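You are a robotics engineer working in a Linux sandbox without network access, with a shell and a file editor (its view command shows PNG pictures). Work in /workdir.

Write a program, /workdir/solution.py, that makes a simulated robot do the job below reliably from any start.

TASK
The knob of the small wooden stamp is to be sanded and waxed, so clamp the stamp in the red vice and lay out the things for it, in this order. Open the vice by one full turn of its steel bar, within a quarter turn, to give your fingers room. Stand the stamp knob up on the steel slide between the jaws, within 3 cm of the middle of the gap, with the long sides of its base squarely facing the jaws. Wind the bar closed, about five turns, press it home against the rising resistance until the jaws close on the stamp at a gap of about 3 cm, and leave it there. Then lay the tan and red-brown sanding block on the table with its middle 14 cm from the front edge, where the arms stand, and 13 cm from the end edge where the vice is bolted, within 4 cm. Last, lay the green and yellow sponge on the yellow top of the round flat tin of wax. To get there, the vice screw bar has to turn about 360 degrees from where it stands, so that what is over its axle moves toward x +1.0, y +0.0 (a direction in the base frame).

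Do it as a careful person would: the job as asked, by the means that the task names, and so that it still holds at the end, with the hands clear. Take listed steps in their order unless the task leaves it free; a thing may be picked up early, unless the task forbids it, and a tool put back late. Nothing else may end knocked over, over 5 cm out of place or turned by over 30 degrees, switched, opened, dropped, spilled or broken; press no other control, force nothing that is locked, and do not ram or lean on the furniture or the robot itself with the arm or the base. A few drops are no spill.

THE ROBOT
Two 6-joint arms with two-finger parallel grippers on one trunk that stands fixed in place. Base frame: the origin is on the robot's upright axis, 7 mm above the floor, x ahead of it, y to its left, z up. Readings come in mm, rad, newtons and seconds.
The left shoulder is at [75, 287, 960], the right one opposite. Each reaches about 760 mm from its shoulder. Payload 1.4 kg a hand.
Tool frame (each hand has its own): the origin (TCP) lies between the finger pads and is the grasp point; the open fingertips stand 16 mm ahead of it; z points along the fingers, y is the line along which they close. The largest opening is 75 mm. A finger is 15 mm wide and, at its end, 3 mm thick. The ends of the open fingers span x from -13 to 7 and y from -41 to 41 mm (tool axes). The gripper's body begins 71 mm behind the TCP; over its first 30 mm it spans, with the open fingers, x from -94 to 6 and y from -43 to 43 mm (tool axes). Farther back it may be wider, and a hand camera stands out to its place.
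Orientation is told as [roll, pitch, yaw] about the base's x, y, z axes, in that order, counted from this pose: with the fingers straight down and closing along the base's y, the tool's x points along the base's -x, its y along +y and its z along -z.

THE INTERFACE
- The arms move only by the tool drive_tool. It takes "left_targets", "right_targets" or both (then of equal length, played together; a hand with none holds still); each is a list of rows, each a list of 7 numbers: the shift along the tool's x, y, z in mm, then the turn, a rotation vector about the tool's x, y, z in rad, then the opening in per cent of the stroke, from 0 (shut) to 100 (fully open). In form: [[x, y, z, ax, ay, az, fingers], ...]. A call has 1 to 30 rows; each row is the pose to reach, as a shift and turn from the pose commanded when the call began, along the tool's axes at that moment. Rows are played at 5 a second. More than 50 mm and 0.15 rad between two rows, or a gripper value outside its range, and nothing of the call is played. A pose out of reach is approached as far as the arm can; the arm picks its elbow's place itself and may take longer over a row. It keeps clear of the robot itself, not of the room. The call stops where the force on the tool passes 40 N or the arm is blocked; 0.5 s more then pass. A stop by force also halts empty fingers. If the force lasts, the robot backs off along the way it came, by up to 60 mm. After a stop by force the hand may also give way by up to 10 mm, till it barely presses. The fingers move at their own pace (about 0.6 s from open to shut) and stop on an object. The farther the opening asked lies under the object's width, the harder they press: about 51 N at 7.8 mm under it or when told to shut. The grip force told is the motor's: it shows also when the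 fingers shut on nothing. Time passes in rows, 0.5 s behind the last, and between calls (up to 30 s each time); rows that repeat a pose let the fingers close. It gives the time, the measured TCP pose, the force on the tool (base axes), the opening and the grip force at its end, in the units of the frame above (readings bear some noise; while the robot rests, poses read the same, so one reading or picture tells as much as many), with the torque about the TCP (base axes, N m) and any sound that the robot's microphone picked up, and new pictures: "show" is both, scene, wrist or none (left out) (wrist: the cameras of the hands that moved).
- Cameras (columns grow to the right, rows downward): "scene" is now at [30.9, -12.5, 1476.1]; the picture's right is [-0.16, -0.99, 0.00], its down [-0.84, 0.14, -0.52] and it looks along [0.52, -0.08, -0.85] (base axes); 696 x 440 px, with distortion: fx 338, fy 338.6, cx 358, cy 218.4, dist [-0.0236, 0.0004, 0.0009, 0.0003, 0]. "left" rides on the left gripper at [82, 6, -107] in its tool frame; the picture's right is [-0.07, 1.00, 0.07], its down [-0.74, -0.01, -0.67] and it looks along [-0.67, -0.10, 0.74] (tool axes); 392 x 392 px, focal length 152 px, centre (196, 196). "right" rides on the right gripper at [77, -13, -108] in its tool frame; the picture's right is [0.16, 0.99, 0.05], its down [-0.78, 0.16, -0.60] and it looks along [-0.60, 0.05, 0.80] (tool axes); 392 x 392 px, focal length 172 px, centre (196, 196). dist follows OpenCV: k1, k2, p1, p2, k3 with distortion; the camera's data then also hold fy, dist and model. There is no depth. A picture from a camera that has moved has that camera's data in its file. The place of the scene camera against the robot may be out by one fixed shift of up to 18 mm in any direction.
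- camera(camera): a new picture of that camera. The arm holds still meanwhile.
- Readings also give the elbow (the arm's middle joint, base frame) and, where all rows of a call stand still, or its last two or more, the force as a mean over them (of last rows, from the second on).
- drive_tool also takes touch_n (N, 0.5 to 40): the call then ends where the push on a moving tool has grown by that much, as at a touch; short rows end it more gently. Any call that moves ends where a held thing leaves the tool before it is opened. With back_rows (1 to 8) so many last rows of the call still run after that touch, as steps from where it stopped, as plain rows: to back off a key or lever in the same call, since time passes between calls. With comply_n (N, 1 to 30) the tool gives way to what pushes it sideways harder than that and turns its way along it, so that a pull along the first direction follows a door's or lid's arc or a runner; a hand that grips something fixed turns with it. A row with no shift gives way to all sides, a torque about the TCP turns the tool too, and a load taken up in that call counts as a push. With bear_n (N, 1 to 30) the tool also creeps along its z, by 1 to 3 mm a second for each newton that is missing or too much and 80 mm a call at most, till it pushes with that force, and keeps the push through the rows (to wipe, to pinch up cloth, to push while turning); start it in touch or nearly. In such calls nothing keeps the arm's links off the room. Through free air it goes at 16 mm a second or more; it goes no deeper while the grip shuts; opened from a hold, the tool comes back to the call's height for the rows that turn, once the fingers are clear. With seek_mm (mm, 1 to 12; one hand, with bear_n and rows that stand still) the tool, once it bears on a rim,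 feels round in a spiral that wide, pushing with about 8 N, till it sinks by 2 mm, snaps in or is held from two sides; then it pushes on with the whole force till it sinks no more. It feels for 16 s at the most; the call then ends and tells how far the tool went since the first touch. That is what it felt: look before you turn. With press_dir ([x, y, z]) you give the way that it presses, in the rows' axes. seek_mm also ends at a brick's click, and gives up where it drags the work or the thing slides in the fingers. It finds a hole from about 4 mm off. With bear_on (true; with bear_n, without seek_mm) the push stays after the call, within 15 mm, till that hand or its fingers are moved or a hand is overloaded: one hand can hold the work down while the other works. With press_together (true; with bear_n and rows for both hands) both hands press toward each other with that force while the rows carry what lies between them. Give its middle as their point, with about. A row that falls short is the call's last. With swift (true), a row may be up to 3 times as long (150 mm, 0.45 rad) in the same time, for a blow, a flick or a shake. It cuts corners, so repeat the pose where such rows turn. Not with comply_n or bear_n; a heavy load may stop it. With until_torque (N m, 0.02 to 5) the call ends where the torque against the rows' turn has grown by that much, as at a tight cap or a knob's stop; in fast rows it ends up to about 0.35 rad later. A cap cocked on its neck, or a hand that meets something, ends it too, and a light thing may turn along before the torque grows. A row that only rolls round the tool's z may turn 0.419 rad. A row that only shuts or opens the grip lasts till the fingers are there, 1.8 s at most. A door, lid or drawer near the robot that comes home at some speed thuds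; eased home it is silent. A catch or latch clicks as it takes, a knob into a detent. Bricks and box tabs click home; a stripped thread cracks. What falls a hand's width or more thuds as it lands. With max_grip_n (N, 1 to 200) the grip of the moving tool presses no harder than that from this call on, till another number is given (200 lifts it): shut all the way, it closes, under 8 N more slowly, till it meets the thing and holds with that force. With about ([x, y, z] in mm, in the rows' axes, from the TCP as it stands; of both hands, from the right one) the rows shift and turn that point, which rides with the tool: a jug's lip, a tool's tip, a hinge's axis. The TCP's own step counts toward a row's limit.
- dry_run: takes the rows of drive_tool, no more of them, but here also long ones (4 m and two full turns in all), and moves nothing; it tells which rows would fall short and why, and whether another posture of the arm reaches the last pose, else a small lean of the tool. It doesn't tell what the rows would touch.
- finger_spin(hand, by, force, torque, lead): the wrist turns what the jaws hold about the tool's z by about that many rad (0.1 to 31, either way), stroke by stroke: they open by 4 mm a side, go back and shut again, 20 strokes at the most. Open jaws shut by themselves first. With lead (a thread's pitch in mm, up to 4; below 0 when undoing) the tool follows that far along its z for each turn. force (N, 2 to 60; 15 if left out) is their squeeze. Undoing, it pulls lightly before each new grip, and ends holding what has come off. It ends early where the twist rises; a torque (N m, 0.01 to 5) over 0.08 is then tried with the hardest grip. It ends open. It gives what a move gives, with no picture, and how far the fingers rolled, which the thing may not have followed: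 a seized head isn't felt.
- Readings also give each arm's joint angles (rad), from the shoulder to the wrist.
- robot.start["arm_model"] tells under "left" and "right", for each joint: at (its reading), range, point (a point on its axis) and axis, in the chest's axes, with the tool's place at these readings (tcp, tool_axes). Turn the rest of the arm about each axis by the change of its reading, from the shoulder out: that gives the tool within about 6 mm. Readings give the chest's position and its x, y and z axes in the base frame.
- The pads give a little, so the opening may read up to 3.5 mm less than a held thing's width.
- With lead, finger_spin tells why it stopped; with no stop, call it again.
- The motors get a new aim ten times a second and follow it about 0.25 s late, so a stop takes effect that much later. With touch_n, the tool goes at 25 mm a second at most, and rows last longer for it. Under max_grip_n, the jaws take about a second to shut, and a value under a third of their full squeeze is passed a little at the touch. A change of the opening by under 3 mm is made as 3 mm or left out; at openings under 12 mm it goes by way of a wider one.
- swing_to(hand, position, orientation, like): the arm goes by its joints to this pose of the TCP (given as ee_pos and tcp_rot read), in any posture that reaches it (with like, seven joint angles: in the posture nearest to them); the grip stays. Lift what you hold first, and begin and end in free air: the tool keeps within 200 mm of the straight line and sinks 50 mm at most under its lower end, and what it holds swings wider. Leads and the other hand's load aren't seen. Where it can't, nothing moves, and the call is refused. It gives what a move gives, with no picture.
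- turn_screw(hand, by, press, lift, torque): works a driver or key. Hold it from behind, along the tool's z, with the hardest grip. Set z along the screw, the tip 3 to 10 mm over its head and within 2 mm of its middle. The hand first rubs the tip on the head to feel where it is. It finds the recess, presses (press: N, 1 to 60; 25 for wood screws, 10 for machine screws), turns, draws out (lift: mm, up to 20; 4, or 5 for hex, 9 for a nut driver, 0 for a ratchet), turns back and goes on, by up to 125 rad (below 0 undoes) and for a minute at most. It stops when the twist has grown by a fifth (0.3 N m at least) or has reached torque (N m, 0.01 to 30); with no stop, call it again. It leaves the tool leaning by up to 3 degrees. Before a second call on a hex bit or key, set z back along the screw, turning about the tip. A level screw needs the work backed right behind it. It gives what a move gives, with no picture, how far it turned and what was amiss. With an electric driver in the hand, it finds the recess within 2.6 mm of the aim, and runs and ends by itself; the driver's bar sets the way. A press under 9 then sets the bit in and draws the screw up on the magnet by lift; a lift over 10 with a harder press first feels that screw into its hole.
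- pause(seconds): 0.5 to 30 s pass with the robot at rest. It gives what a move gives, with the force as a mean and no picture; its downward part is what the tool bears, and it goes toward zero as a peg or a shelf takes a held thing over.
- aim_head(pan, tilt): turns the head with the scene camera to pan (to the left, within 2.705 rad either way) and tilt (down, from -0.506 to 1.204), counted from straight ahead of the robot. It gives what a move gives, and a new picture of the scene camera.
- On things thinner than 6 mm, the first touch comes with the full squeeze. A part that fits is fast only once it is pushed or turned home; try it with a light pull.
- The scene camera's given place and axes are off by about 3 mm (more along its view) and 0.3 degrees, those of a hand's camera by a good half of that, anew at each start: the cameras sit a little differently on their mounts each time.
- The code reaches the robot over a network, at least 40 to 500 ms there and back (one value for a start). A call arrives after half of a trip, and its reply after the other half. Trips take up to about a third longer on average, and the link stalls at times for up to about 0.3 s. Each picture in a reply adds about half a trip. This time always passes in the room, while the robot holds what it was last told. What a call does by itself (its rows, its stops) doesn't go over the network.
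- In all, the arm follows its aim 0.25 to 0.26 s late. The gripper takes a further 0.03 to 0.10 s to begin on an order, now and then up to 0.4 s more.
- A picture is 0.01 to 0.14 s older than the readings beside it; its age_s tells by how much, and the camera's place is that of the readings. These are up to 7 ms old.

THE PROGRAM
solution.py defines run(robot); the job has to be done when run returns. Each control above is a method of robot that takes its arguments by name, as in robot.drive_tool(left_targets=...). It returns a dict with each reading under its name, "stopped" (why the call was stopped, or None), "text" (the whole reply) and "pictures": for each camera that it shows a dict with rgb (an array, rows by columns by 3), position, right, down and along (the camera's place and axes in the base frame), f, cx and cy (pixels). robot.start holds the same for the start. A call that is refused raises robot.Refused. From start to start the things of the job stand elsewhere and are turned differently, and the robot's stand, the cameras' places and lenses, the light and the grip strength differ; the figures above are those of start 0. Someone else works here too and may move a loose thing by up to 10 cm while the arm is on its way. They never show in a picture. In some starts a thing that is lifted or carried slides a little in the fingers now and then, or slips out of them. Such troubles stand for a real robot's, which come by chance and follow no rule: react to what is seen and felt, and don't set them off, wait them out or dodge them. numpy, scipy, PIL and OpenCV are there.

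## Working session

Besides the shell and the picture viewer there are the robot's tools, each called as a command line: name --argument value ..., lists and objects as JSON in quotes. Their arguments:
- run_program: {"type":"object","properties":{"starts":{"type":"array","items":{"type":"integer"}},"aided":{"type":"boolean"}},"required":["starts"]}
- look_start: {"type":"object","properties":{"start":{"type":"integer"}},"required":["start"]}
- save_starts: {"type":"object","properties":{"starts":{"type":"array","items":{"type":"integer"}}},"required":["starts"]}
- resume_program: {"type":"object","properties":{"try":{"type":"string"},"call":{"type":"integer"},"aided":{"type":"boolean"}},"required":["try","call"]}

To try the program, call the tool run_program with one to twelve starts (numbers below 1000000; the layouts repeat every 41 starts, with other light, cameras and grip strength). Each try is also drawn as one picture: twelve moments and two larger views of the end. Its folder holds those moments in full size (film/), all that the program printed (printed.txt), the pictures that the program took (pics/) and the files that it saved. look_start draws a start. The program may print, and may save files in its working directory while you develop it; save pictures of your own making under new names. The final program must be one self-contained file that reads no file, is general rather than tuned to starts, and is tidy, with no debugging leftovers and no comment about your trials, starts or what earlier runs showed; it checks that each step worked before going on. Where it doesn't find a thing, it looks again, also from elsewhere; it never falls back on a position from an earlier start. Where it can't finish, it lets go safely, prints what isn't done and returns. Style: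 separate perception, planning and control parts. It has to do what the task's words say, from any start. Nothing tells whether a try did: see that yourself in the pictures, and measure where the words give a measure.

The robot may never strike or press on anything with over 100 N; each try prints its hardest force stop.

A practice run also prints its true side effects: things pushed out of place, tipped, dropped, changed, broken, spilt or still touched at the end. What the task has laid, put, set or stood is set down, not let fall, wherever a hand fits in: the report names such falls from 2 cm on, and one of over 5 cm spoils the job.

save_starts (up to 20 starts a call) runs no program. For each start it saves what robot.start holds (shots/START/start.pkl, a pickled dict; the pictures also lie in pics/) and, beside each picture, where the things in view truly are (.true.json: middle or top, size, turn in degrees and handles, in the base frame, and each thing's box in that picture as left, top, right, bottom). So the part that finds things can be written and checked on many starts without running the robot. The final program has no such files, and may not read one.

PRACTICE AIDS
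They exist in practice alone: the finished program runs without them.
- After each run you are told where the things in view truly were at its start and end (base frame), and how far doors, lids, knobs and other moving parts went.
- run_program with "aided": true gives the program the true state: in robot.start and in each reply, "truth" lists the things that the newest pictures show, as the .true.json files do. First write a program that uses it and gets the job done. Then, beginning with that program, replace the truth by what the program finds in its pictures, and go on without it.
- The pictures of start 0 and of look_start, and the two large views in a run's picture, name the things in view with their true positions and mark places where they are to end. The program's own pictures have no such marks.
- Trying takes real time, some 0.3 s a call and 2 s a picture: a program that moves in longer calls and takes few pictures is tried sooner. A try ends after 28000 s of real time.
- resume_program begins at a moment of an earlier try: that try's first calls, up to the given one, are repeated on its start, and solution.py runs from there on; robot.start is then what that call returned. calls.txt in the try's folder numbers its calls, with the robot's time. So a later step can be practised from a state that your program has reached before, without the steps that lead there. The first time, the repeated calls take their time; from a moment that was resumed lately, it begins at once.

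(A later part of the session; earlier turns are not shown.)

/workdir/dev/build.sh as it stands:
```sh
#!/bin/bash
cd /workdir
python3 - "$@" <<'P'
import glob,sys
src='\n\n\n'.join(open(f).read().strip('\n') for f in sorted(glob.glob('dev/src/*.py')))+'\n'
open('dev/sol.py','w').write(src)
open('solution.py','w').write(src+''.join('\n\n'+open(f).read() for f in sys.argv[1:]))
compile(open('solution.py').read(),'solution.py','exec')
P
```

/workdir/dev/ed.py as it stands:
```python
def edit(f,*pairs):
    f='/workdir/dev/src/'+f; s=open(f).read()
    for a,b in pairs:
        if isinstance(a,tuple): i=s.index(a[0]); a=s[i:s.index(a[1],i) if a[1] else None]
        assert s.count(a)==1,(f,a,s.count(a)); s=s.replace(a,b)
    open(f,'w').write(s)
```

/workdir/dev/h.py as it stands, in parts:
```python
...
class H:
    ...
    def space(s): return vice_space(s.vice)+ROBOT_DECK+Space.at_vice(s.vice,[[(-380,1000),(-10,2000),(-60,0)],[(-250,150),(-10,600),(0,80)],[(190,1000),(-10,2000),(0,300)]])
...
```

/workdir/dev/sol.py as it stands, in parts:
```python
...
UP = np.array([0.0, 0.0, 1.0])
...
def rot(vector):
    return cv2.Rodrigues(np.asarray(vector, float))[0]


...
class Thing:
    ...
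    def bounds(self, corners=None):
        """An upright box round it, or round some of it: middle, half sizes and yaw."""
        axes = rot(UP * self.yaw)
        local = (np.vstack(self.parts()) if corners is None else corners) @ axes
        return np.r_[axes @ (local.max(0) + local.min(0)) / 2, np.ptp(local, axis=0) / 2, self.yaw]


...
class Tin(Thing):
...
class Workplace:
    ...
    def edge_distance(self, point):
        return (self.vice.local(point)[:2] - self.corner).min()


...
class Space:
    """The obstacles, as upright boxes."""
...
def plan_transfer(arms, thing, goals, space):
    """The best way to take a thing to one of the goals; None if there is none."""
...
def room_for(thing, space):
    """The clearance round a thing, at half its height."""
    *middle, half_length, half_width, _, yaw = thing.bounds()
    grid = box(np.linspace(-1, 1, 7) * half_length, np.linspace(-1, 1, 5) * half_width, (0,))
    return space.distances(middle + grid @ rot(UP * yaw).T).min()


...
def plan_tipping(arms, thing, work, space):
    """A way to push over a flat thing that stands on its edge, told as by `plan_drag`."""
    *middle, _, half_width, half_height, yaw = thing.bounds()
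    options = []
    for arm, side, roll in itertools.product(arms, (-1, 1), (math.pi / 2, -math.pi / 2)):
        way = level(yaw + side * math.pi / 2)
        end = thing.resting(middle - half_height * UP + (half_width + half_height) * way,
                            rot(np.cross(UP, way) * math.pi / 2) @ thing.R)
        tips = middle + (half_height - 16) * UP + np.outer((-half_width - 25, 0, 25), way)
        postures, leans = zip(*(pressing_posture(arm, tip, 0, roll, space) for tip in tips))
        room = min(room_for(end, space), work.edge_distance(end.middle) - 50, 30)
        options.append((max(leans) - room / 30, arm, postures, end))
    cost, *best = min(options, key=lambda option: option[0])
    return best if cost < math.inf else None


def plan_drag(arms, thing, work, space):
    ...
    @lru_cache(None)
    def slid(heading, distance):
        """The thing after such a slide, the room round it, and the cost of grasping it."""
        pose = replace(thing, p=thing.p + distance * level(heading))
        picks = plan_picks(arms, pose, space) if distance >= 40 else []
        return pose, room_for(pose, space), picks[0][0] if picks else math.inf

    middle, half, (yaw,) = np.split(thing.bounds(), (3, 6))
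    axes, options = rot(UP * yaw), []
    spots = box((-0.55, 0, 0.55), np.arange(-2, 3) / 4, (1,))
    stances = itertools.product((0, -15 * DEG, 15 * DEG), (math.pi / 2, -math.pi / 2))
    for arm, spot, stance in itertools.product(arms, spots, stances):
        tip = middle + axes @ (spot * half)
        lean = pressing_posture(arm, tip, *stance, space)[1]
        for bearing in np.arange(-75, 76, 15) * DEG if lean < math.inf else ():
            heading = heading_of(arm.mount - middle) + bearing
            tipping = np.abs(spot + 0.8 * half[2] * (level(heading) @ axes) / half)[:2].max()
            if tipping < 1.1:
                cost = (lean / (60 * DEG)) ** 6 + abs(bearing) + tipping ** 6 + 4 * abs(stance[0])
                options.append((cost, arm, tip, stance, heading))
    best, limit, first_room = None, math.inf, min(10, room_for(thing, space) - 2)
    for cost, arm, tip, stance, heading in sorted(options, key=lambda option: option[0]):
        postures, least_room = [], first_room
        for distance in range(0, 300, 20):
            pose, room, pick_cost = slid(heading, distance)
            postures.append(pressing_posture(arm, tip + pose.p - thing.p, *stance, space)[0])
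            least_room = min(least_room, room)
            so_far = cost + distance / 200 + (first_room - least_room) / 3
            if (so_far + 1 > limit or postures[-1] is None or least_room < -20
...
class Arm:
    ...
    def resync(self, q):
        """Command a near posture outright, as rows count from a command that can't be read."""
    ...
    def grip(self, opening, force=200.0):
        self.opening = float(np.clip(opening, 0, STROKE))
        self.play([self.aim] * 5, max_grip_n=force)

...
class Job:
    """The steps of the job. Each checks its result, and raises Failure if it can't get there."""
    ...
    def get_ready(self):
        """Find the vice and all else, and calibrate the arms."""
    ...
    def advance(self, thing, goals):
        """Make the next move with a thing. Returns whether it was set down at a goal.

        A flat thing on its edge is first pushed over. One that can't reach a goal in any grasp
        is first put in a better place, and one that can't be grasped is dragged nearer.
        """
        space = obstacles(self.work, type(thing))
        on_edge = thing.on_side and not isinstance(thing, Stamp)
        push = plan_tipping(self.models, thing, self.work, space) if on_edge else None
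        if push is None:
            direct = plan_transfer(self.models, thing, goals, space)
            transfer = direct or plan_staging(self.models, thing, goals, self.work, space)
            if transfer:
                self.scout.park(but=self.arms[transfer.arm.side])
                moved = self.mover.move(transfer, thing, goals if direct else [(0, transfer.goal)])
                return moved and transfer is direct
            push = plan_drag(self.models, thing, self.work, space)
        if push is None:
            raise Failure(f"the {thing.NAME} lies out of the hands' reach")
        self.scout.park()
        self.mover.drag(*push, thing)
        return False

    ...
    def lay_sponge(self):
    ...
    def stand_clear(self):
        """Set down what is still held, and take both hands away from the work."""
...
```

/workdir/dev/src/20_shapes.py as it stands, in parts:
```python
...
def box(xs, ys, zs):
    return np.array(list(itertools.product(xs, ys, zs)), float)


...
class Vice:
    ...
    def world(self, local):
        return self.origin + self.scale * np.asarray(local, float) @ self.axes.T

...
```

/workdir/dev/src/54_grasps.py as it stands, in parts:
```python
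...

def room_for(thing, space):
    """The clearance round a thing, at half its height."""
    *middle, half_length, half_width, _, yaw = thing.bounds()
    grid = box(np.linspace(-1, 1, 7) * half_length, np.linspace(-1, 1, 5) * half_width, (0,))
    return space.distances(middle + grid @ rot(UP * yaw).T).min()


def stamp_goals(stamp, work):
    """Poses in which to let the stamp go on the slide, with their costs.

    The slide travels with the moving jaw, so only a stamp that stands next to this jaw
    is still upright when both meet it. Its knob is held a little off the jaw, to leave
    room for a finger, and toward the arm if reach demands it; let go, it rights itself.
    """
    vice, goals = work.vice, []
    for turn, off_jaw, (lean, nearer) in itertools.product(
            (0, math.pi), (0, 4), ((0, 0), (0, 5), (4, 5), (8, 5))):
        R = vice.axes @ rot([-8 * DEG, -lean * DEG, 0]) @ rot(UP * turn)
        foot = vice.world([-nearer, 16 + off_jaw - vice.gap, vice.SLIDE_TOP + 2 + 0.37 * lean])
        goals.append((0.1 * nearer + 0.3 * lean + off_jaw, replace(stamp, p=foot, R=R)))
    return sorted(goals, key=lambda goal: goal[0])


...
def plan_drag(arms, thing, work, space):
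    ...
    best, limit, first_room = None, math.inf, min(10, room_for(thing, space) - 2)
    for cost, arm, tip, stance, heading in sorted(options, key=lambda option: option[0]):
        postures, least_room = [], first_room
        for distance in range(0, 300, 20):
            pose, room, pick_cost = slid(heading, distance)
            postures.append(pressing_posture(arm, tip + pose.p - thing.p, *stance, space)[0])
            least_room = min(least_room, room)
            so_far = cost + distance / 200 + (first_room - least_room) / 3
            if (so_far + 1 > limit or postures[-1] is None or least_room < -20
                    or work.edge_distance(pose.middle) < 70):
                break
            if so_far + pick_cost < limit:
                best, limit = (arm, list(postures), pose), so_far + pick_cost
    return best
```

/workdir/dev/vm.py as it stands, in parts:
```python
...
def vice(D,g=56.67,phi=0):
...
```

View /workdir/runs/033_start233/film.png

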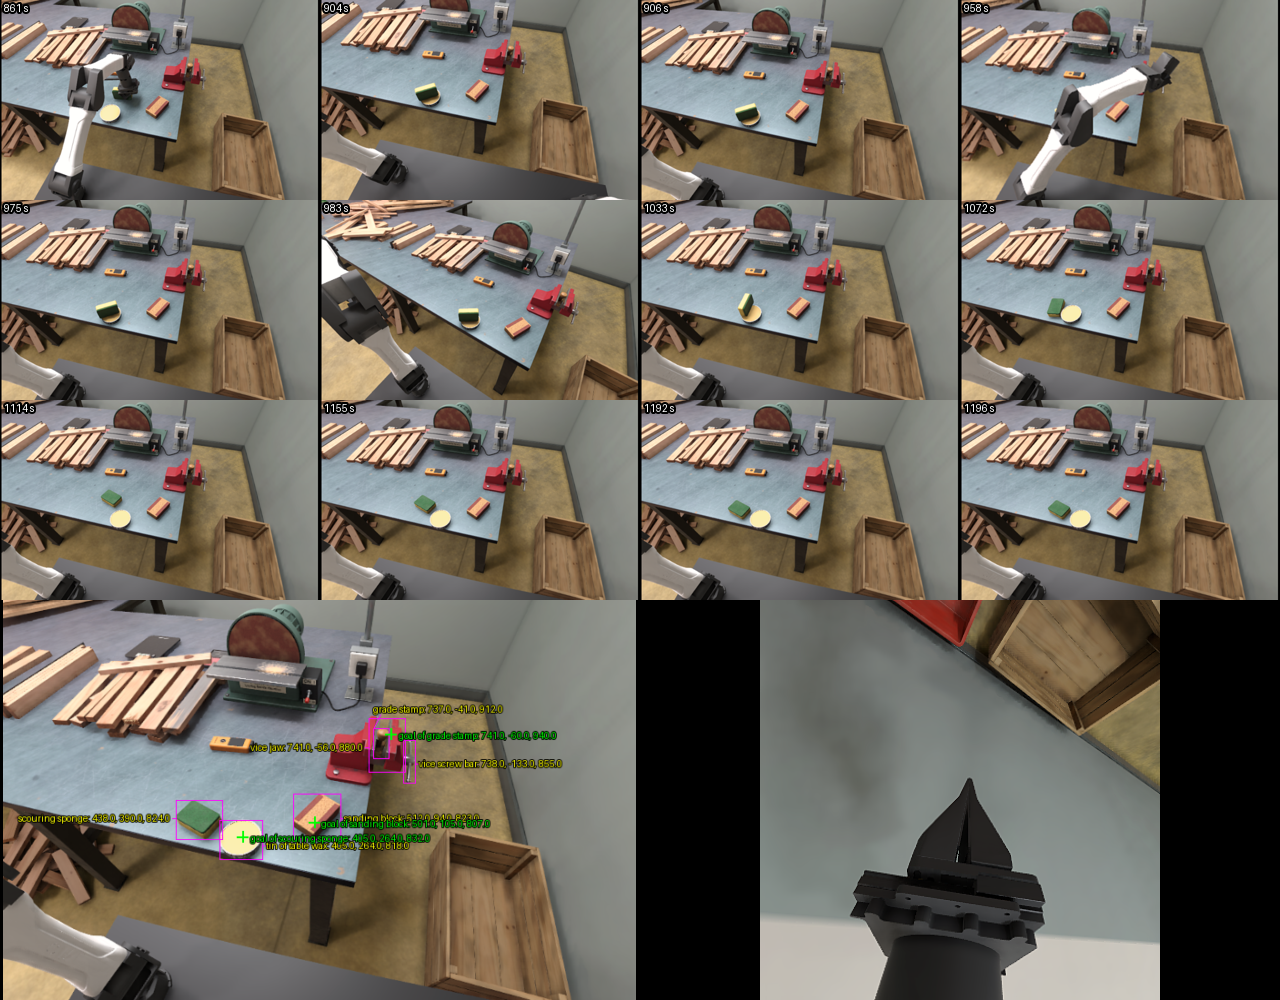

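```bash
cd /workdir && grep -n -E "sponge|tin|TAKE|SET|DRAG|held" runs/031_start233/dbg.txt | tail -40
```

```text
7:#116 TAKE stamp right cost 6.8 True width 30.0 of 31
9:#121  held q0.62 m80 [-27 -38 149] y-1 t8 (array([-4.1,  1.3, -3.5]), array([0.7, 1.4, 3.3]))
11:#124  held q0.59 m79 [  4 -29 147] y-0 t14 (array([-0.6,  0.5,  0.7]), array([ 0. , -1. ,  0.4]))
14:#142 SET stamp True [ -3 -40  67] y1 t9 off [2.1 2.9 1.3]
21:#542 DRAG left True 120 mm 0 [-102  210    0] y-22 t0
23:#558 TAKE sanding block left cost 2.5 True width 67.2 of 66
25:#561  held q0.29 m51 [-241  118   35] y-23 t1 (array([ 1.9,  0.3, -2.7]), array([-0.9,  0.9, -0.6]))
26:#574 SET sanding block True [-235  118    2] y-24 t0 off [2.6 0.7 1.7]
28:#578 loc sponge [-194  296    0] y-82 t0
29:#579 loc tin [-313  328    0] y4 t0
31:#598 TAKE sponge left cost 2.2 True width 28.8 of 68
33:#603  held q0.22 m24 None None
34:#615 SET sponge True [-314  330   22] y-52 t0 off [-0.3  2.2 -2.2]
35:#618 find tin None
36:#618 loc sponge [-328  325   57] y-55 t90
```

```bash
cd /workdir && sed -n 1,95p dev/src/50_space.py; cat dev/t20.py; cat dev/t13.py | head -50; cat dev/ed.py
```

```text
# ======================================================================================
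# Planning: free space and ways through it
# ======================================================================================

def hand_balls(opening):
    """Balls (x, y, z, radius) that cover the hand and its camera, in the tool frame."""
    half = opening / 2
    finger = np.array([(x, half + y, z, r) for x, y, z, r in [
        (5, 1.5, 14, 2), (-9, 1.5, 14, 2), (3, 4, 0, 4), (-21, 3, 0, 3),
        (0, 7, -20, 7), (-18, 7, -20, 7), (-38, 4, -20, 5), (-3, 10, -35, 10),
        (-6, 14, -55, 14), (-38, 14, -55, 14), (-70, 14, -58, 14)]])
    body = [(x, y, -80, 13) for x in (-6, -44, -82) for y in (-38, 0, 38)]
    body += [(-44, 0, -115, 32), (-44, 0, -165, 40), (-95, 0, -165, 35), (25, 0, -112, 7),
             (50, 0, -112, 7), (*HAND_CAMERA, 22)]
    return np.vstack([finger, finger * [1, -1, 1, 1], body])


class Space:
    """The obstacles, as upright boxes."""

    def __init__(self, boxes=()):
        self.boxes = np.reshape(boxes, (-1, 7))     # middle, half sizes, yaw

    def __add__(self, other):
        return Space(np.vstack([self.boxes, other.boxes]))

    @staticmethod
    def at_vice(vice, spans):
        """Boxes given by their spans along the vice's own axes."""
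        return Space([[*vice.world(np.mean(s, 1)), *(np.ptp(s, 1) / 2 * vice.scale), vice.yaw]
                      for s in spans])

    def distances(self, points):
        d = points[:, None] - self.boxes[:, :3]
        c, s = np.cos(self.boxes[:, 6]), np.sin(self.boxes[:, 6])
        d = np.stack([c * d[..., 0] + s * d[..., 1], c * d[..., 1] - s * d[..., 0], d[..., 2]], -1)
        d = np.abs(d) - self.boxes[:, 3:6]
        return (norm(np.maximum(d, 0), axis=2) + np.minimum(d.max(2), 0)).min(1, initial=1e3)

    def hand_room(self, p, R, balls):
        return (self.distances(p + balls[:, :3] @ R.T) - balls[:, 3]).min()

    def arm_room(self, arm, q, balls):
        """The clearance of hand and forearm, also from the other arm, which stands upright."""
        (_, elbow, wrist, _, tcp), R = arm.links(q)
        points = np.vstack([tcp + balls[:, :3] @ R.T, (elbow + wrist) / 2, wrist])
        other_arm = norm(points[:, :2] - arm.mount[:2] * [1, -1], axis=1) - 70
        return (np.minimum(self.distances(points), other_arm) - np.r_[balls[:, 3], 42, 42]).min()


ROBOT_DECK = Space([*DECK.mean(0), *np.ptp(DECK, axis=0) / 2, 0])


def vice_space(vice):
    """The vice, with all that its bar can sweep."""
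    g = -vice.gap
    return Space.at_vice(vice, [
        [(-85, 85), (-7, 122), (0, 18)], [(-38, 38), (11, 117), (0, 76)],
        [(-38, 38), (11, 48), (0, 124)], [(-71, 71), (0, 26), (98, 124)],
        [(-71, 71), (g - 26, g), (98, 124)], [(-36, 36), (g - 56, g - 8), (29, 124)],
        [(-22, 22), (g - 8, 11), (27, 60)], [(-85, 85), (g - 86, g - 66), (-39, 131)]])


def obstacles(work, without=None):
    """All that the hands have to keep off, but for one kind of thing."""
    if work.corner is None:
        return ROBOT_DECK
    table = [(work.corner[0], 1000), (work.corner[1], 2000), (-60, 0)]
    things = [thing for kind, thing in work.things.items() if kind is not without]
    return (ROBOT_DECK + vice_space(work.vice) + Space.at_vice(work.vice, [table, *work.clutter])
            + Space([thing.bounds(part) for thing in things for part in thing.parts()]))


def shifted(arm, q, shift):
    """A posture with the tool shifted, and drawn in or leaned as far as reach demands."""
    p, R = arm.pose(q)
    out = level(q[0])
    for back, lean in sorted(itertools.product((0, 8, 20, 50, 90, -40), (0, 0.15, 0.3, 0.6)),
                             key=lambda c: abs(c[0]) + 200 * c[1]):
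        found = arm.reach(p + shift - back * out, rot(np.cross(out, UP) * lean) @ R, 4, 0.03)
        if found is not None:
            return found
    return q


def plan_route(arm, start, goal, space, balls):
    """Postures to pass through, joint-wise straight, to get to a goal without touching."""
    def room(a, b):
        n = int(np.abs(b - a).max() / 0.04) + 2
        return min(space.arm_room(arm, q, balls) for q in np.linspace(a, b, n))

    ends = min(space.arm_room(arm, q, balls) for q in (start, goal))
    wanted = min(25.0, ends - 3.0)
    heights = sorted(itertools.product((0, 50, 110, 190), repeat=2), key=sum)
    best, best_room = None, -np.inf
from t13 import *
import sys
np.set_printoptions(precision=0)
def work_of(s):
    vice,th=world(s); w=Workplace(vice,np.array([-372.,-8]),th); return w
arms=[Kinematics('left'),Kinematics('right')]
def solve(w,K,goals):
    th=w.things[K]; sp=obstacles(w,K); o=''; t0=time.time()
    for i in range(4):
        G=goals(th,sp); t=plan_transfer(arms,th,G,sp)
        if t: o+='%s%.1f'%(t.arm.side[0].upper(),t.cost); w.things[K]=t.goal; break
        if plan_picks(arms,th,sp):
            t=plan_staging(arms,th,G,w,sp)
            if not t: o+='NOSTAGE'; break
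            o+='stage(%s) '%t.arm.side[0]; th=t.goal
        else:
            d=plan_drag(arms,th,w,sp)
            if not d: o+='NODRAG'; break
            o+='drag(%s %.0f %.0f) '%(d[0].side[0],norm(d[2].p-th.p),wrap(d[2].yaw-th.yaw)/DEG); th=d[2]
    dt=time.time()-t0
    return o+(' %.0fs'%dt if dt>2 else '')
if __name__=='__main__':
  rng=np.random.default_rng(int(sys.argv[1]))
  for s in range(41):
    w=work_of(s); o=[]
    if Tin not in w.things: continue
    for K,g in ((Stamp,lambda t,sp:stamp_goals(t,w)),(Block,lambda t,sp:goals_around(t,w.spot(140,130),(12,24),sp)),(Sponge,lambda t,sp:goals_around(t,w.things[Tin].world([0,0,24]),(),sp))):
        if int(sys.argv[1]):
            for k in range(100):
                t=w.things[K]; R=rot(UP*rng.uniform(-.5,.5))@t.R
                if K is Stamp and len(sys.argv)>2: R=rot(UP*rng.uniform(-3.2,3.2))@K.TOPPLED[rng.integers(2)]
                t=t.resting(t.p+level(rng.uniform(0,7))*rng.uniform(50,100),R)
                if room_for(t,obstacles(w,K))>10 and w.edge_distance(t.p)>40: w.things[K]=t; break
        o.append(solve(w,K,g))
    print(s,' | '.join(o))
from sol import *
from tab import truth
from vm import true_frame
import time
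np.set_printoptions(suppress=True,precision=1,linewidth=200)
def things_of(T):
    out={}
    for n,K in (('grade stamp',Stamp),('sanding block',Block),('tin of table wax',Tin),('moisture meter',Block)):
        t=T.get(n)
        if t: out[K if n[0]!='m' else 'meter']=K(np.array([*t['centre'][:2],t['foot_top_z'][0]]),rot(UP*t['yaw']*DEG),np.array(t['size'])*([102/96,102/96,24/21] if K is Tin else 1))
    t=T.get('scouring sponge')
    if t:
        c=np.array(t['corners']); a,b=(c[0]-c[3])[:2],(c[1]-c[0])[:2]
        if norm(a)<norm(b): a,b=b,a
        out[Sponge]=Sponge(np.array([*t['centre'][:2],2*t['centre'][2]-t['top_z']-2]),rot(UP*heading_of(a)),np.array([norm(a)+5,norm(b)+5,2*(t['top_z']-t['centre'][2])+2]))
    return out
def world(s):
    o,R,sc=true_frame(s); vice=Vice(o,heading_of(R[:,0]),sc,62.7); return vice,things_of(truth(s%41))
if __name__=='__main__':
  arms=[Kinematics('left'),Kinematics('right')]
  for s in range(41):
    vice,th=world(s); sp=vice_space(vice)+ROBOT_DECK+Space.at_vice(vice,[[(-380,1000),(-8,2000),(-60,0)]])+space_of([t for k,t in th.items() if k!=Stamp])
    t0=time.time(); t=plan_transfer(arms,th[Stamp],stamp_goals(th[Stamp],vice),sp)
    print(s,'%.1fs'%(time.time()-t0),t and (t.arm.side,round(t.cost,1),round(math.acos(-t.grasp.R[2,2])/DEG),round(t.goal.tilt/DEG),[round(t.arm.solve(*t.grasp.tool(x))[1]) for x in (th[Stamp],t.goal)]),th[Sponge].size/vice.scale,th[Stamp].size/vice.scale,th[Block].size/vice.scale)
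def edit(f,*pairs):
    f='/workdir/dev/src/'+f; s=open(f).read()
    for a,b in pairs:
        if isinstance(a,tuple): i=s.index(a[0]); a=s[i:s.index(a[1],i) if a[1] else None]
        assert s.count(a)==1,(f,a,s.count(a)); s=s.replace(a,b)
    open(f,'w').write(s)
```

```bash
cd /workdir && cp dev/sol.py /tmp/sol_old.py
python3 - <<'E'
import sys; sys.path.insert(0,'dev')
from ed import edit
edit('50_space.py',('''    def distances(self, points):''','''    def section(self, z):
        """The obstacles that are met at this height, as pillars without an end."""
        met = np.abs(z - self.boxes[:, 2]) < self.boxes[:, 5]
        return Space(self.boxes[met] + [0, 0, 0, 0, 0, 1e3, 0])

    def distances(self, points):'''))
edit('54_grasps.py',
('''    options = []
    for arm, side, roll in''','''    options, neighbours = [], space.section(work.vice.table_z + 10)
    for arm, side, roll in'''),
('''        room = min(room_for(end, space), work.edge_distance(end.middle) - 50, 30)
        options.append((max(leans) - room / 30, arm, postures, end))
''','''        room = min(room_for(end, neighbours), work.edge_distance(end.middle) - 50, 30)
        options.append((max(leans) - room / 30 if room > 0 else math.inf, arm, postures, end))
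'''),
('''    return best if cost < math.inf else None
''','''    return best if cost < math.inf and room_for(thing, neighbours) > -20 else None
'''),
('''        return pose, room_for(pose, space), picks''','''        return pose, room_for(pose, neighbours), picks'''),
('''    axes, options = rot(UP * yaw), []
''','''    axes, options, neighbours = rot(UP * yaw), [], space.section(work.vice.table_z + 10)
'''),
('''min(10, room_for(thing, space) - 2)''','''min(10, room_for(thing, neighbours) - 2)'''))
edit('80_job.py',('''            direct = plan_transfer(self.models, thing, goals, space)''','''            direct = None if on_edge else plan_transfer(self.models, thing, goals, space)'''))
E
dev/build.sh; sed -n '/^def find_clutter/,/^def /p' dev/src/34_find.py
(timeout 550 python3 dev/t20.py 0 > /tmp/t20_0.txt &  timeout 550 python3 dev/t20.py 1 > /tmp/t20_1.txt; wait); paste /tmp/t20_0.txt /tmp/t20_1.txt | column -t -s$'\t' | cut -c1-170
```

```text
def find_clutter(view, work, known):
    """Boxes over all else that lies near the work: low over small things, high over large."""
    cell = 12.0
    us = np.arange(work.corner[0] + 2 * cell, 330, cell)
    vs = np.arange(work.corner[1] + 2 * cell, 720, cell)
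    points = table_grid(work.vice, us, vs)
    rest, dark = 1 - grown(silhouette(view, known), 5), view.light < -0.7
    strange = cv2.morphologyEx(rest * (view.chroma > np.where(dark, 0.18, 0.3)), cv2.MORPH_OPEN,
                               np.ones((4, 4), np.uint8))
    strange |= grown(strange, 9) * dark * rest
    taken = view.sees(points) & (sample(strange, view.project(points)) > 0)
    _, labels, stats, _ = cv2.connectedComponentsWithStats(np.uint8(taken))
    boxes = []
    for u, row in zip(us, labels):
        for first, last in np.flatnonzero(np.diff(np.r_[0, row > 0, 0])).reshape(-1, 2):
            large = stats[row[first], cv2.CC_STAT_AREA] * cell ** 2 > 25000
            boxes.append([(u - cell / 2, u + cell / 2),
                          (vs[first] - cell / 2, vs[last - 1] + cell / 2),
                          (0, 150 if large else 40)])
    return boxesbash: column: command not found
```

```bash
cd /workdir && python3 - <<'E'
import sys; sys.path.insert(0,'dev')
from ed import edit
edit('50_space.py',(('    def section(self, z):','    def distances(self, points):'),''))
edit('54_grasps.py',
(('def room_for(thing, space):','def stamp_goals'),'''def footprint(thing, z):
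    """Points at this height that cover a thing as seen from above."""
    x, y, _, half_length, half_width, _, yaw = thing.bounds()
    grid = box(np.linspace(-1, 1, 7) * half_length, np.linspace(-1, 1, 5) * half_width, (0,))
    return [x, y, z] + grid @ rot(UP * yaw).T


def room_for(thing, space):
    """The clearance round a thing, at half its height."""
    return space.distances(footprint(thing, thing.bounds()[2])).min()


def crowds(thing, work, space):
    """Does a thing reach well into, or over, the place of something else on the table?"""
    return np.mean(space.distances(footprint(thing, work.vice.table_z + 10)) < 0) > 0.15


'''),
('''    options, neighbours = [], space.section(work.vice.table_z + 10)
''','''    options = []
'''),
('''        room = min(room_for(end, neighbours), work.edge_distance(end.middle) - 50, 30)
        options.append((max(leans) - room / 30 if room > 0 else math.inf, arm, postures, end))
    cost, *best = min(options, key=lambda option: option[0])
    return best if cost < math.inf and room_for(thing, neighbours) > -20 else None
''','''        room = min(room_for(end, space), work.edge_distance(end.middle) - 50, 30)
        if max(leans) < math.inf and not any(crowds(pose, work, space) for pose in (thing, end)):
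            options.append((max(leans) - room / 30, arm, postures, end))
    return min(options, key=lambda option: option[0])[1:] if options else None
'''),
('''room_for(pose, neighbours), picks''','''room_for(pose, space), picks'''),
('''    axes, options, neighbours = rot(UP * yaw), [], space.section(work.vice.table_z + 10)
''','''    axes, options = rot(UP * yaw), []
'''),
('''min(10, room_for(thing, neighbours) - 2)''','''min(10, room_for(thing, space) - 2)'''),
('''postures[-1] is None or least_room < -20
''','''postures[-1] is None or crowds(pose, work, space)
'''))
E
dev/build.sh
(timeout 550 python3 dev/t20.py 0 > /tmp/t20_0b.txt &  timeout 550 python3 dev/t20.py 1 > /tmp/t20_1b.txt; wait); grep -E "drag|NO|stage" /tmp/t20_0b.txt; echo; grep -E "drag|NO|stage" /tmp/t20_1b.txt; echo; grep NO /tmp/t20_0.txt /tmp/t20_1.txt
```

```text
1 R5.6 | drag(l 160 0) L2.0 2s | L1.5
2 R2.2 | drag(l 100 0) L2.6 3s | L1.5
5 L2.7 | drag(l 180 0) L2.0 3s | L1.4
6 R1.9 | drag(l 220 0) R2.2 5s | L1.4
7 R6.1 | drag(l 120 0) L2.1 | L1.6
8 R3.8 | drag(l 80 0) L2.0 2s | L1.7
9 R7.4 | drag(l 120 0) L2.2 | L1.7
10 R2.0 | drag(l 160 0) L2.6 5s | L1.5
12 R4.6 | drag(l 140 0) L2.3 7s | L1.6
14 R2.0 | drag(l 60 0) L2.3 3s | L1.7
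16 R4.6 | drag(l 260 0) L2.6 7s | L1.5
17 R3.8 | drag(l 100 0) L2.1 | L1.8
18 R6.6 | drag(l 160 0) L2.3 2s | L1.4
19 R7.3 | drag(l 220 0) L2.0 8s | L5.6
21 R7.4 | drag(l 180 0) L3.3 7s | L1.5
27 R5.9 | drag(l 200 0) L2.4 7s | L1.3
28 R6.6 | drag(l 120 0) L2.0 | L1.9
30 R2.8 | drag(l 120 0) R3.0 5s | L1.8
31 R1.0 | drag(r 40 0) R2.4 | R1.9
35 R3.6 | drag(l 100 0) L2.1 | L1.5
36 R6.5 | drag(l 280 0) L2.8 6s | L1.7
39 R0.9 | drag(l 180 0) L2.4 18s | L1.7

0 R2.1 | drag(l 60 0) L2.7 | L1.6
1 R4.9 | drag(l 160 0) L2.0 3s | L2.0
2 R2.4 | drag(l 120 0) L2.4 2s | L1.5
5 L2.6 | drag(l 180 0) L2.9 4s | L1.4
6 R1.8 | drag(l 80 0) L2.8 3s | L1.6
7 R4.0 | drag(l 160 0) L2.1 2s | L1.7
9 R7.4 | drag(l 220 0) L2.1 | L2.0
10 R2.0 | drag(l 80 0) L2.7 2s | L1.5
12 R4.6 | drag(l 100 0) L3.5 5s | L1.6
16 R4.7 | drag(l 180 0) L2.3 3s | L1.8
17 R4.3 | drag(r 140 0) R2.3 4s | L1.5
18 R6.6 | drag(l 40 0) L3.3 | L1.6
19 R4.8 | drag(l 280 0) R2.1 6s | L2.2
20 R0.7 | R2.6 | drag(r 40 0) R2.0
21 R5.3 | drag(l 240 0) L2.1 10s | L2.1
22 L6.3 | drag(l 120 0) L2.3 | L1.6
25 R5.0 | drag(l 100 0) L2.5 2s | L1.5
27 R6.1 | drag(l 180 0) L2.4 7s | L1.6
28 R6.3 | L5.0 | drag(l 60 0) L2.1
30 R2.1 | drag(r 140 0) L2.7 11s | L1.9
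32 R4.2 | drag(l 120 0) L2.1 | L1.4
35 L4.4 | drag(l 180 0) L2.4 4s | L1.4
36 R6.5 | drag(l 240 0) L2.3 3s | drag(l 60 0) L2.0
39 R1.4 | drag(r 240 0) R2.8 17s | L1.6
40 R4.5 | drag(l 140 0) L2.1 2s | L1.2
```

```bash
cd /workdir && cat > dev/e12.py <<'E'
def _run(robot):
    robot.start={**robot.start,'pictures':robot.camera(camera='scene')['pictures']}
    job=Job(robot); job.arms['left'].resync(job.arms['left'].q); job.arms['left'].grip(75)
    lt=job.scout.locate_table
    def locate_table():
        v=job.work.vice; job.work.things[Tin]=Tin(v.world([-314,328,0]),np.eye(3),np.array(Tin.NOMINAL)*v.scale); lt()
    job.scout.locate_table=locate_table; job.scout.loose.remove(Stamp)
    job.get_ready(); job.lay_sponge(); job.stand_clear()
E
dev/build.sh dev/dbg.py dev/e12.py
```

```text
(no output)
```

resume_program --try "031_start233" --call 596

```text
start 233: the program ran to its end; ended at 1080 s after 117 calls; force stops 0; side effects: none; picture: runs/034_start233/film.png
truly, at the start (base frame, mm): vice screw bar middle [738.0, -164.0, 855.0], turned to 3400.0 degrees (shut 0.0, open 200.0); grade stamp middle [627.0, -4.0, 846.0], turned 116.0 degrees; vice jaw middle [740.0, -86.0, 880.0], slid to 58.9 (shut 0.0, open 83.0); sanding block middle [759.0, 170.0, 823.0], turned -24.0 degrees; right front corner of the table top [504.0, 209.0, 807.0], turned -92.0 degrees; scouring sponge middle [548.0, 284.0, 824.0]; tin of table wax middle [425.0, 319.0, 818.0], turned 12.0 degrees; moisture meter middle [734.0, 407.0, 820.0], turned -86.0 degrees
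truly, at the end (base frame, mm): vice screw bar middle [738.0, -133.0, 855.0], turned to 1617.3 degrees (shut 0.0, open 200.0); grade stamp middle [737.0, -41.0, 912.0], turned 170.0 degrees; vice jaw middle [741.0, -56.0, 880.0], slid to 28.0 (shut 0.0, open 83.0); sanding block middle [512.0, 94.0, 823.0], turned -27.0 degrees; right front corner of the table top [504.0, 209.0, 807.0], turned -92.0 degrees; scouring sponge middle [433.0, 319.0, 846.0]; tin of table wax middle [425.0, 319.0, 818.0], turned 12.0 degrees
truly, parts that move: vice screw bar turns from 0 (shut) to 200 (open) degrees: 3400 at the start, 1617.3 to 3400 on the way, 1617.3 at the end; vice jaw slides from 0 (shut) to 83 (open) mm: 58.9 at the start, 28 to 58.9 on the way, 28 at the end; sander switch turns from -22 (shut) to 22 (open) degrees: -22 at the start, -22 to -22 on the way, -22 at the end; moisture meter power key slides from 0 (shut) to 2 (open) mm: -0 at the start, -0 to -0 on the way, -0 at the end
```

resume_program --try "031_start233" --call 618

```text
start 233: the program ran to its end; ended at 1111 s after 130 calls; force stops 0; side effects: none; picture: runs/035_start233/film.png
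truly, at the start (base frame, mm): vice screw bar middle [738.0, -164.0, 855.0], turned to 3400.0 degrees (shut 0.0, open 200.0); grade stamp middle [627.0, -4.0, 846.0], turned 116.0 degrees; vice jaw middle [740.0, -86.0, 880.0], slid to 58.9 (shut 0.0, open 83.0); sanding block middle [759.0, 170.0, 823.0], turned -24.0 degrees; right front corner of the table top [504.0, 209.0, 807.0], turned -92.0 degrees; scouring sponge middle [548.0, 284.0, 824.0]; tin of table wax middle [425.0, 319.0, 818.0], turned 12.0 degrees; moisture meter middle [734.0, 407.0, 820.0], turned -86.0 degrees
truly, at the end (base frame, mm): vice screw bar middle [738.0, -133.0, 855.0], turned to 1617.3 degrees (shut 0.0, open 200.0); grade stamp middle [737.0, -41.0, 912.0], turned 170.0 degrees; vice jaw middle [741.0, -56.0, 880.0], slid to 28.0 (shut 0.0, open 83.0); sanding block middle [512.0, 94.0, 823.0], turned -27.0 degrees; right front corner of the table top [504.0, 209.0, 807.0], turned -92.0 degrees; scouring sponge middle [432.0, 315.0, 845.0]; tin of table wax middle [425.0, 319.0, 818.0], turned 12.0 degrees
truly, parts that move: vice screw bar turns from 0 (shut) to 200 (open) degrees: 3400 at the start, 1617.3 to 3400 on the way, 1617.3 at the end; vice jaw slides from 0 (shut) to 83 (open) mm: 58.9 at the start, 28 to 58.9 on the way, 28 at the end; sander switch turns from -22 (shut) to 22 (open) degrees: -22 at the start, -22 to -22 on the way, -22 at the end; moisture meter power key slides from 0 (shut) to 2 (open) mm: -0 at the start, -0 to -0 on the way, -0 at the end
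```

```bash
cd /workdir && cat runs/034_start233/dbg.txt; echo; cat runs/035_start233/dbg.txt
```

```text
#37 ready n11 scale 1.044 gap 26.9 bar -4 [-372.   -8.] None
#38 loc sponge [-210  304   32] y-84 t90
#39 loc tin [-314  327    0] y1 t0
#55 DRAG left True 67 mm 0 [-146  311   32] y-84 t180
#58 loc sponge [-142  312    0] y-83 t0
#59 loc tin [-314  327    0] y14 t0
#75 DRAG left True 40 mm 0 [-181  311    0] y-83 t0
#78 loc sponge [-184  314    0] y-83 t0
#79 loc tin [-314  327    0] y14 t0
#97 TAKE sponge left cost 1.9 True width 60.2 of 68
#99  past q0.81 m13 [-0. -1.  3.] q0.88 m14 [-0. -1.  3.]
#99  held q0.35 m46 [-316  329   54] y-50 t2 (array([ 3.8,  0.1, -0.2]), array([-1.3, -1.8, -2.5]))
#113 SET sponge True [-310  327   22] y-53 t1 off [ 4.2 -0.  -2.4]
#116 find tin None
#116 loc sponge [-308  325   24] y-55 t0
#116 cpu 35

#11 find tin None
#37 find tin None
#37 ready n11 scale 1.042 gap 26.9 bar -4 [-372.   -8.] None
#38 find tin None
#38 loc sponge [-329  325   57] y-55 t90
#41  conf sponge q0.54 m59 w0.56 [-330  328   55] y-55 t90
#45  conf sponge q0.56 m74 w0.57 [-331  328   55] y-55 t90
#55 TAKE sponge left cost 0.4 True width 28.1 of 33
#58  past q0.90 m102 [ 2. -1.  2.] q0.91 m103 [ 3. -1.  2.]
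#58  held q0.72 m72 [-304  202   62] y5 t93 (array([1. , 0. , 3.4]), array([ 2.3, -4.4, -1.3]))
#68 SET sponge True [-302  201   32] y5 t90 off [ 1.9 -1.  -0.9]
#71 loc sponge [-300  234   33] y5 t90
#72 loc tin [-313  327    0] y-1 t0
#87 DRAG left True 67 mm 0 [-295  170   32] y5 t180
#90 loc sponge [-285  191    0] y7 t0
#91 loc tin [-313  327    0] y32 t0
#94  conf sponge q0.41 m53 w0.62 [-297  188    5] y8 t0
#98  conf sponge q0.38 m54 w0.57 [-299  187    7] y8 t0
#107 TAKE sponge left cost 1.7 True width 58.6 of 68
#111  past q0.87 m90 [-2.  2.  1.] q0.87 m90 [-2.  2.  1.]
#111  held q0.15 m15 None None
#126 SET sponge True [-311  329   23] y7 t0 off [ 2.3  1.4 -0.7]
#129 find tin None
#129 loc sponge [-308  324   24] y2 t0
#129 cpu 30
```

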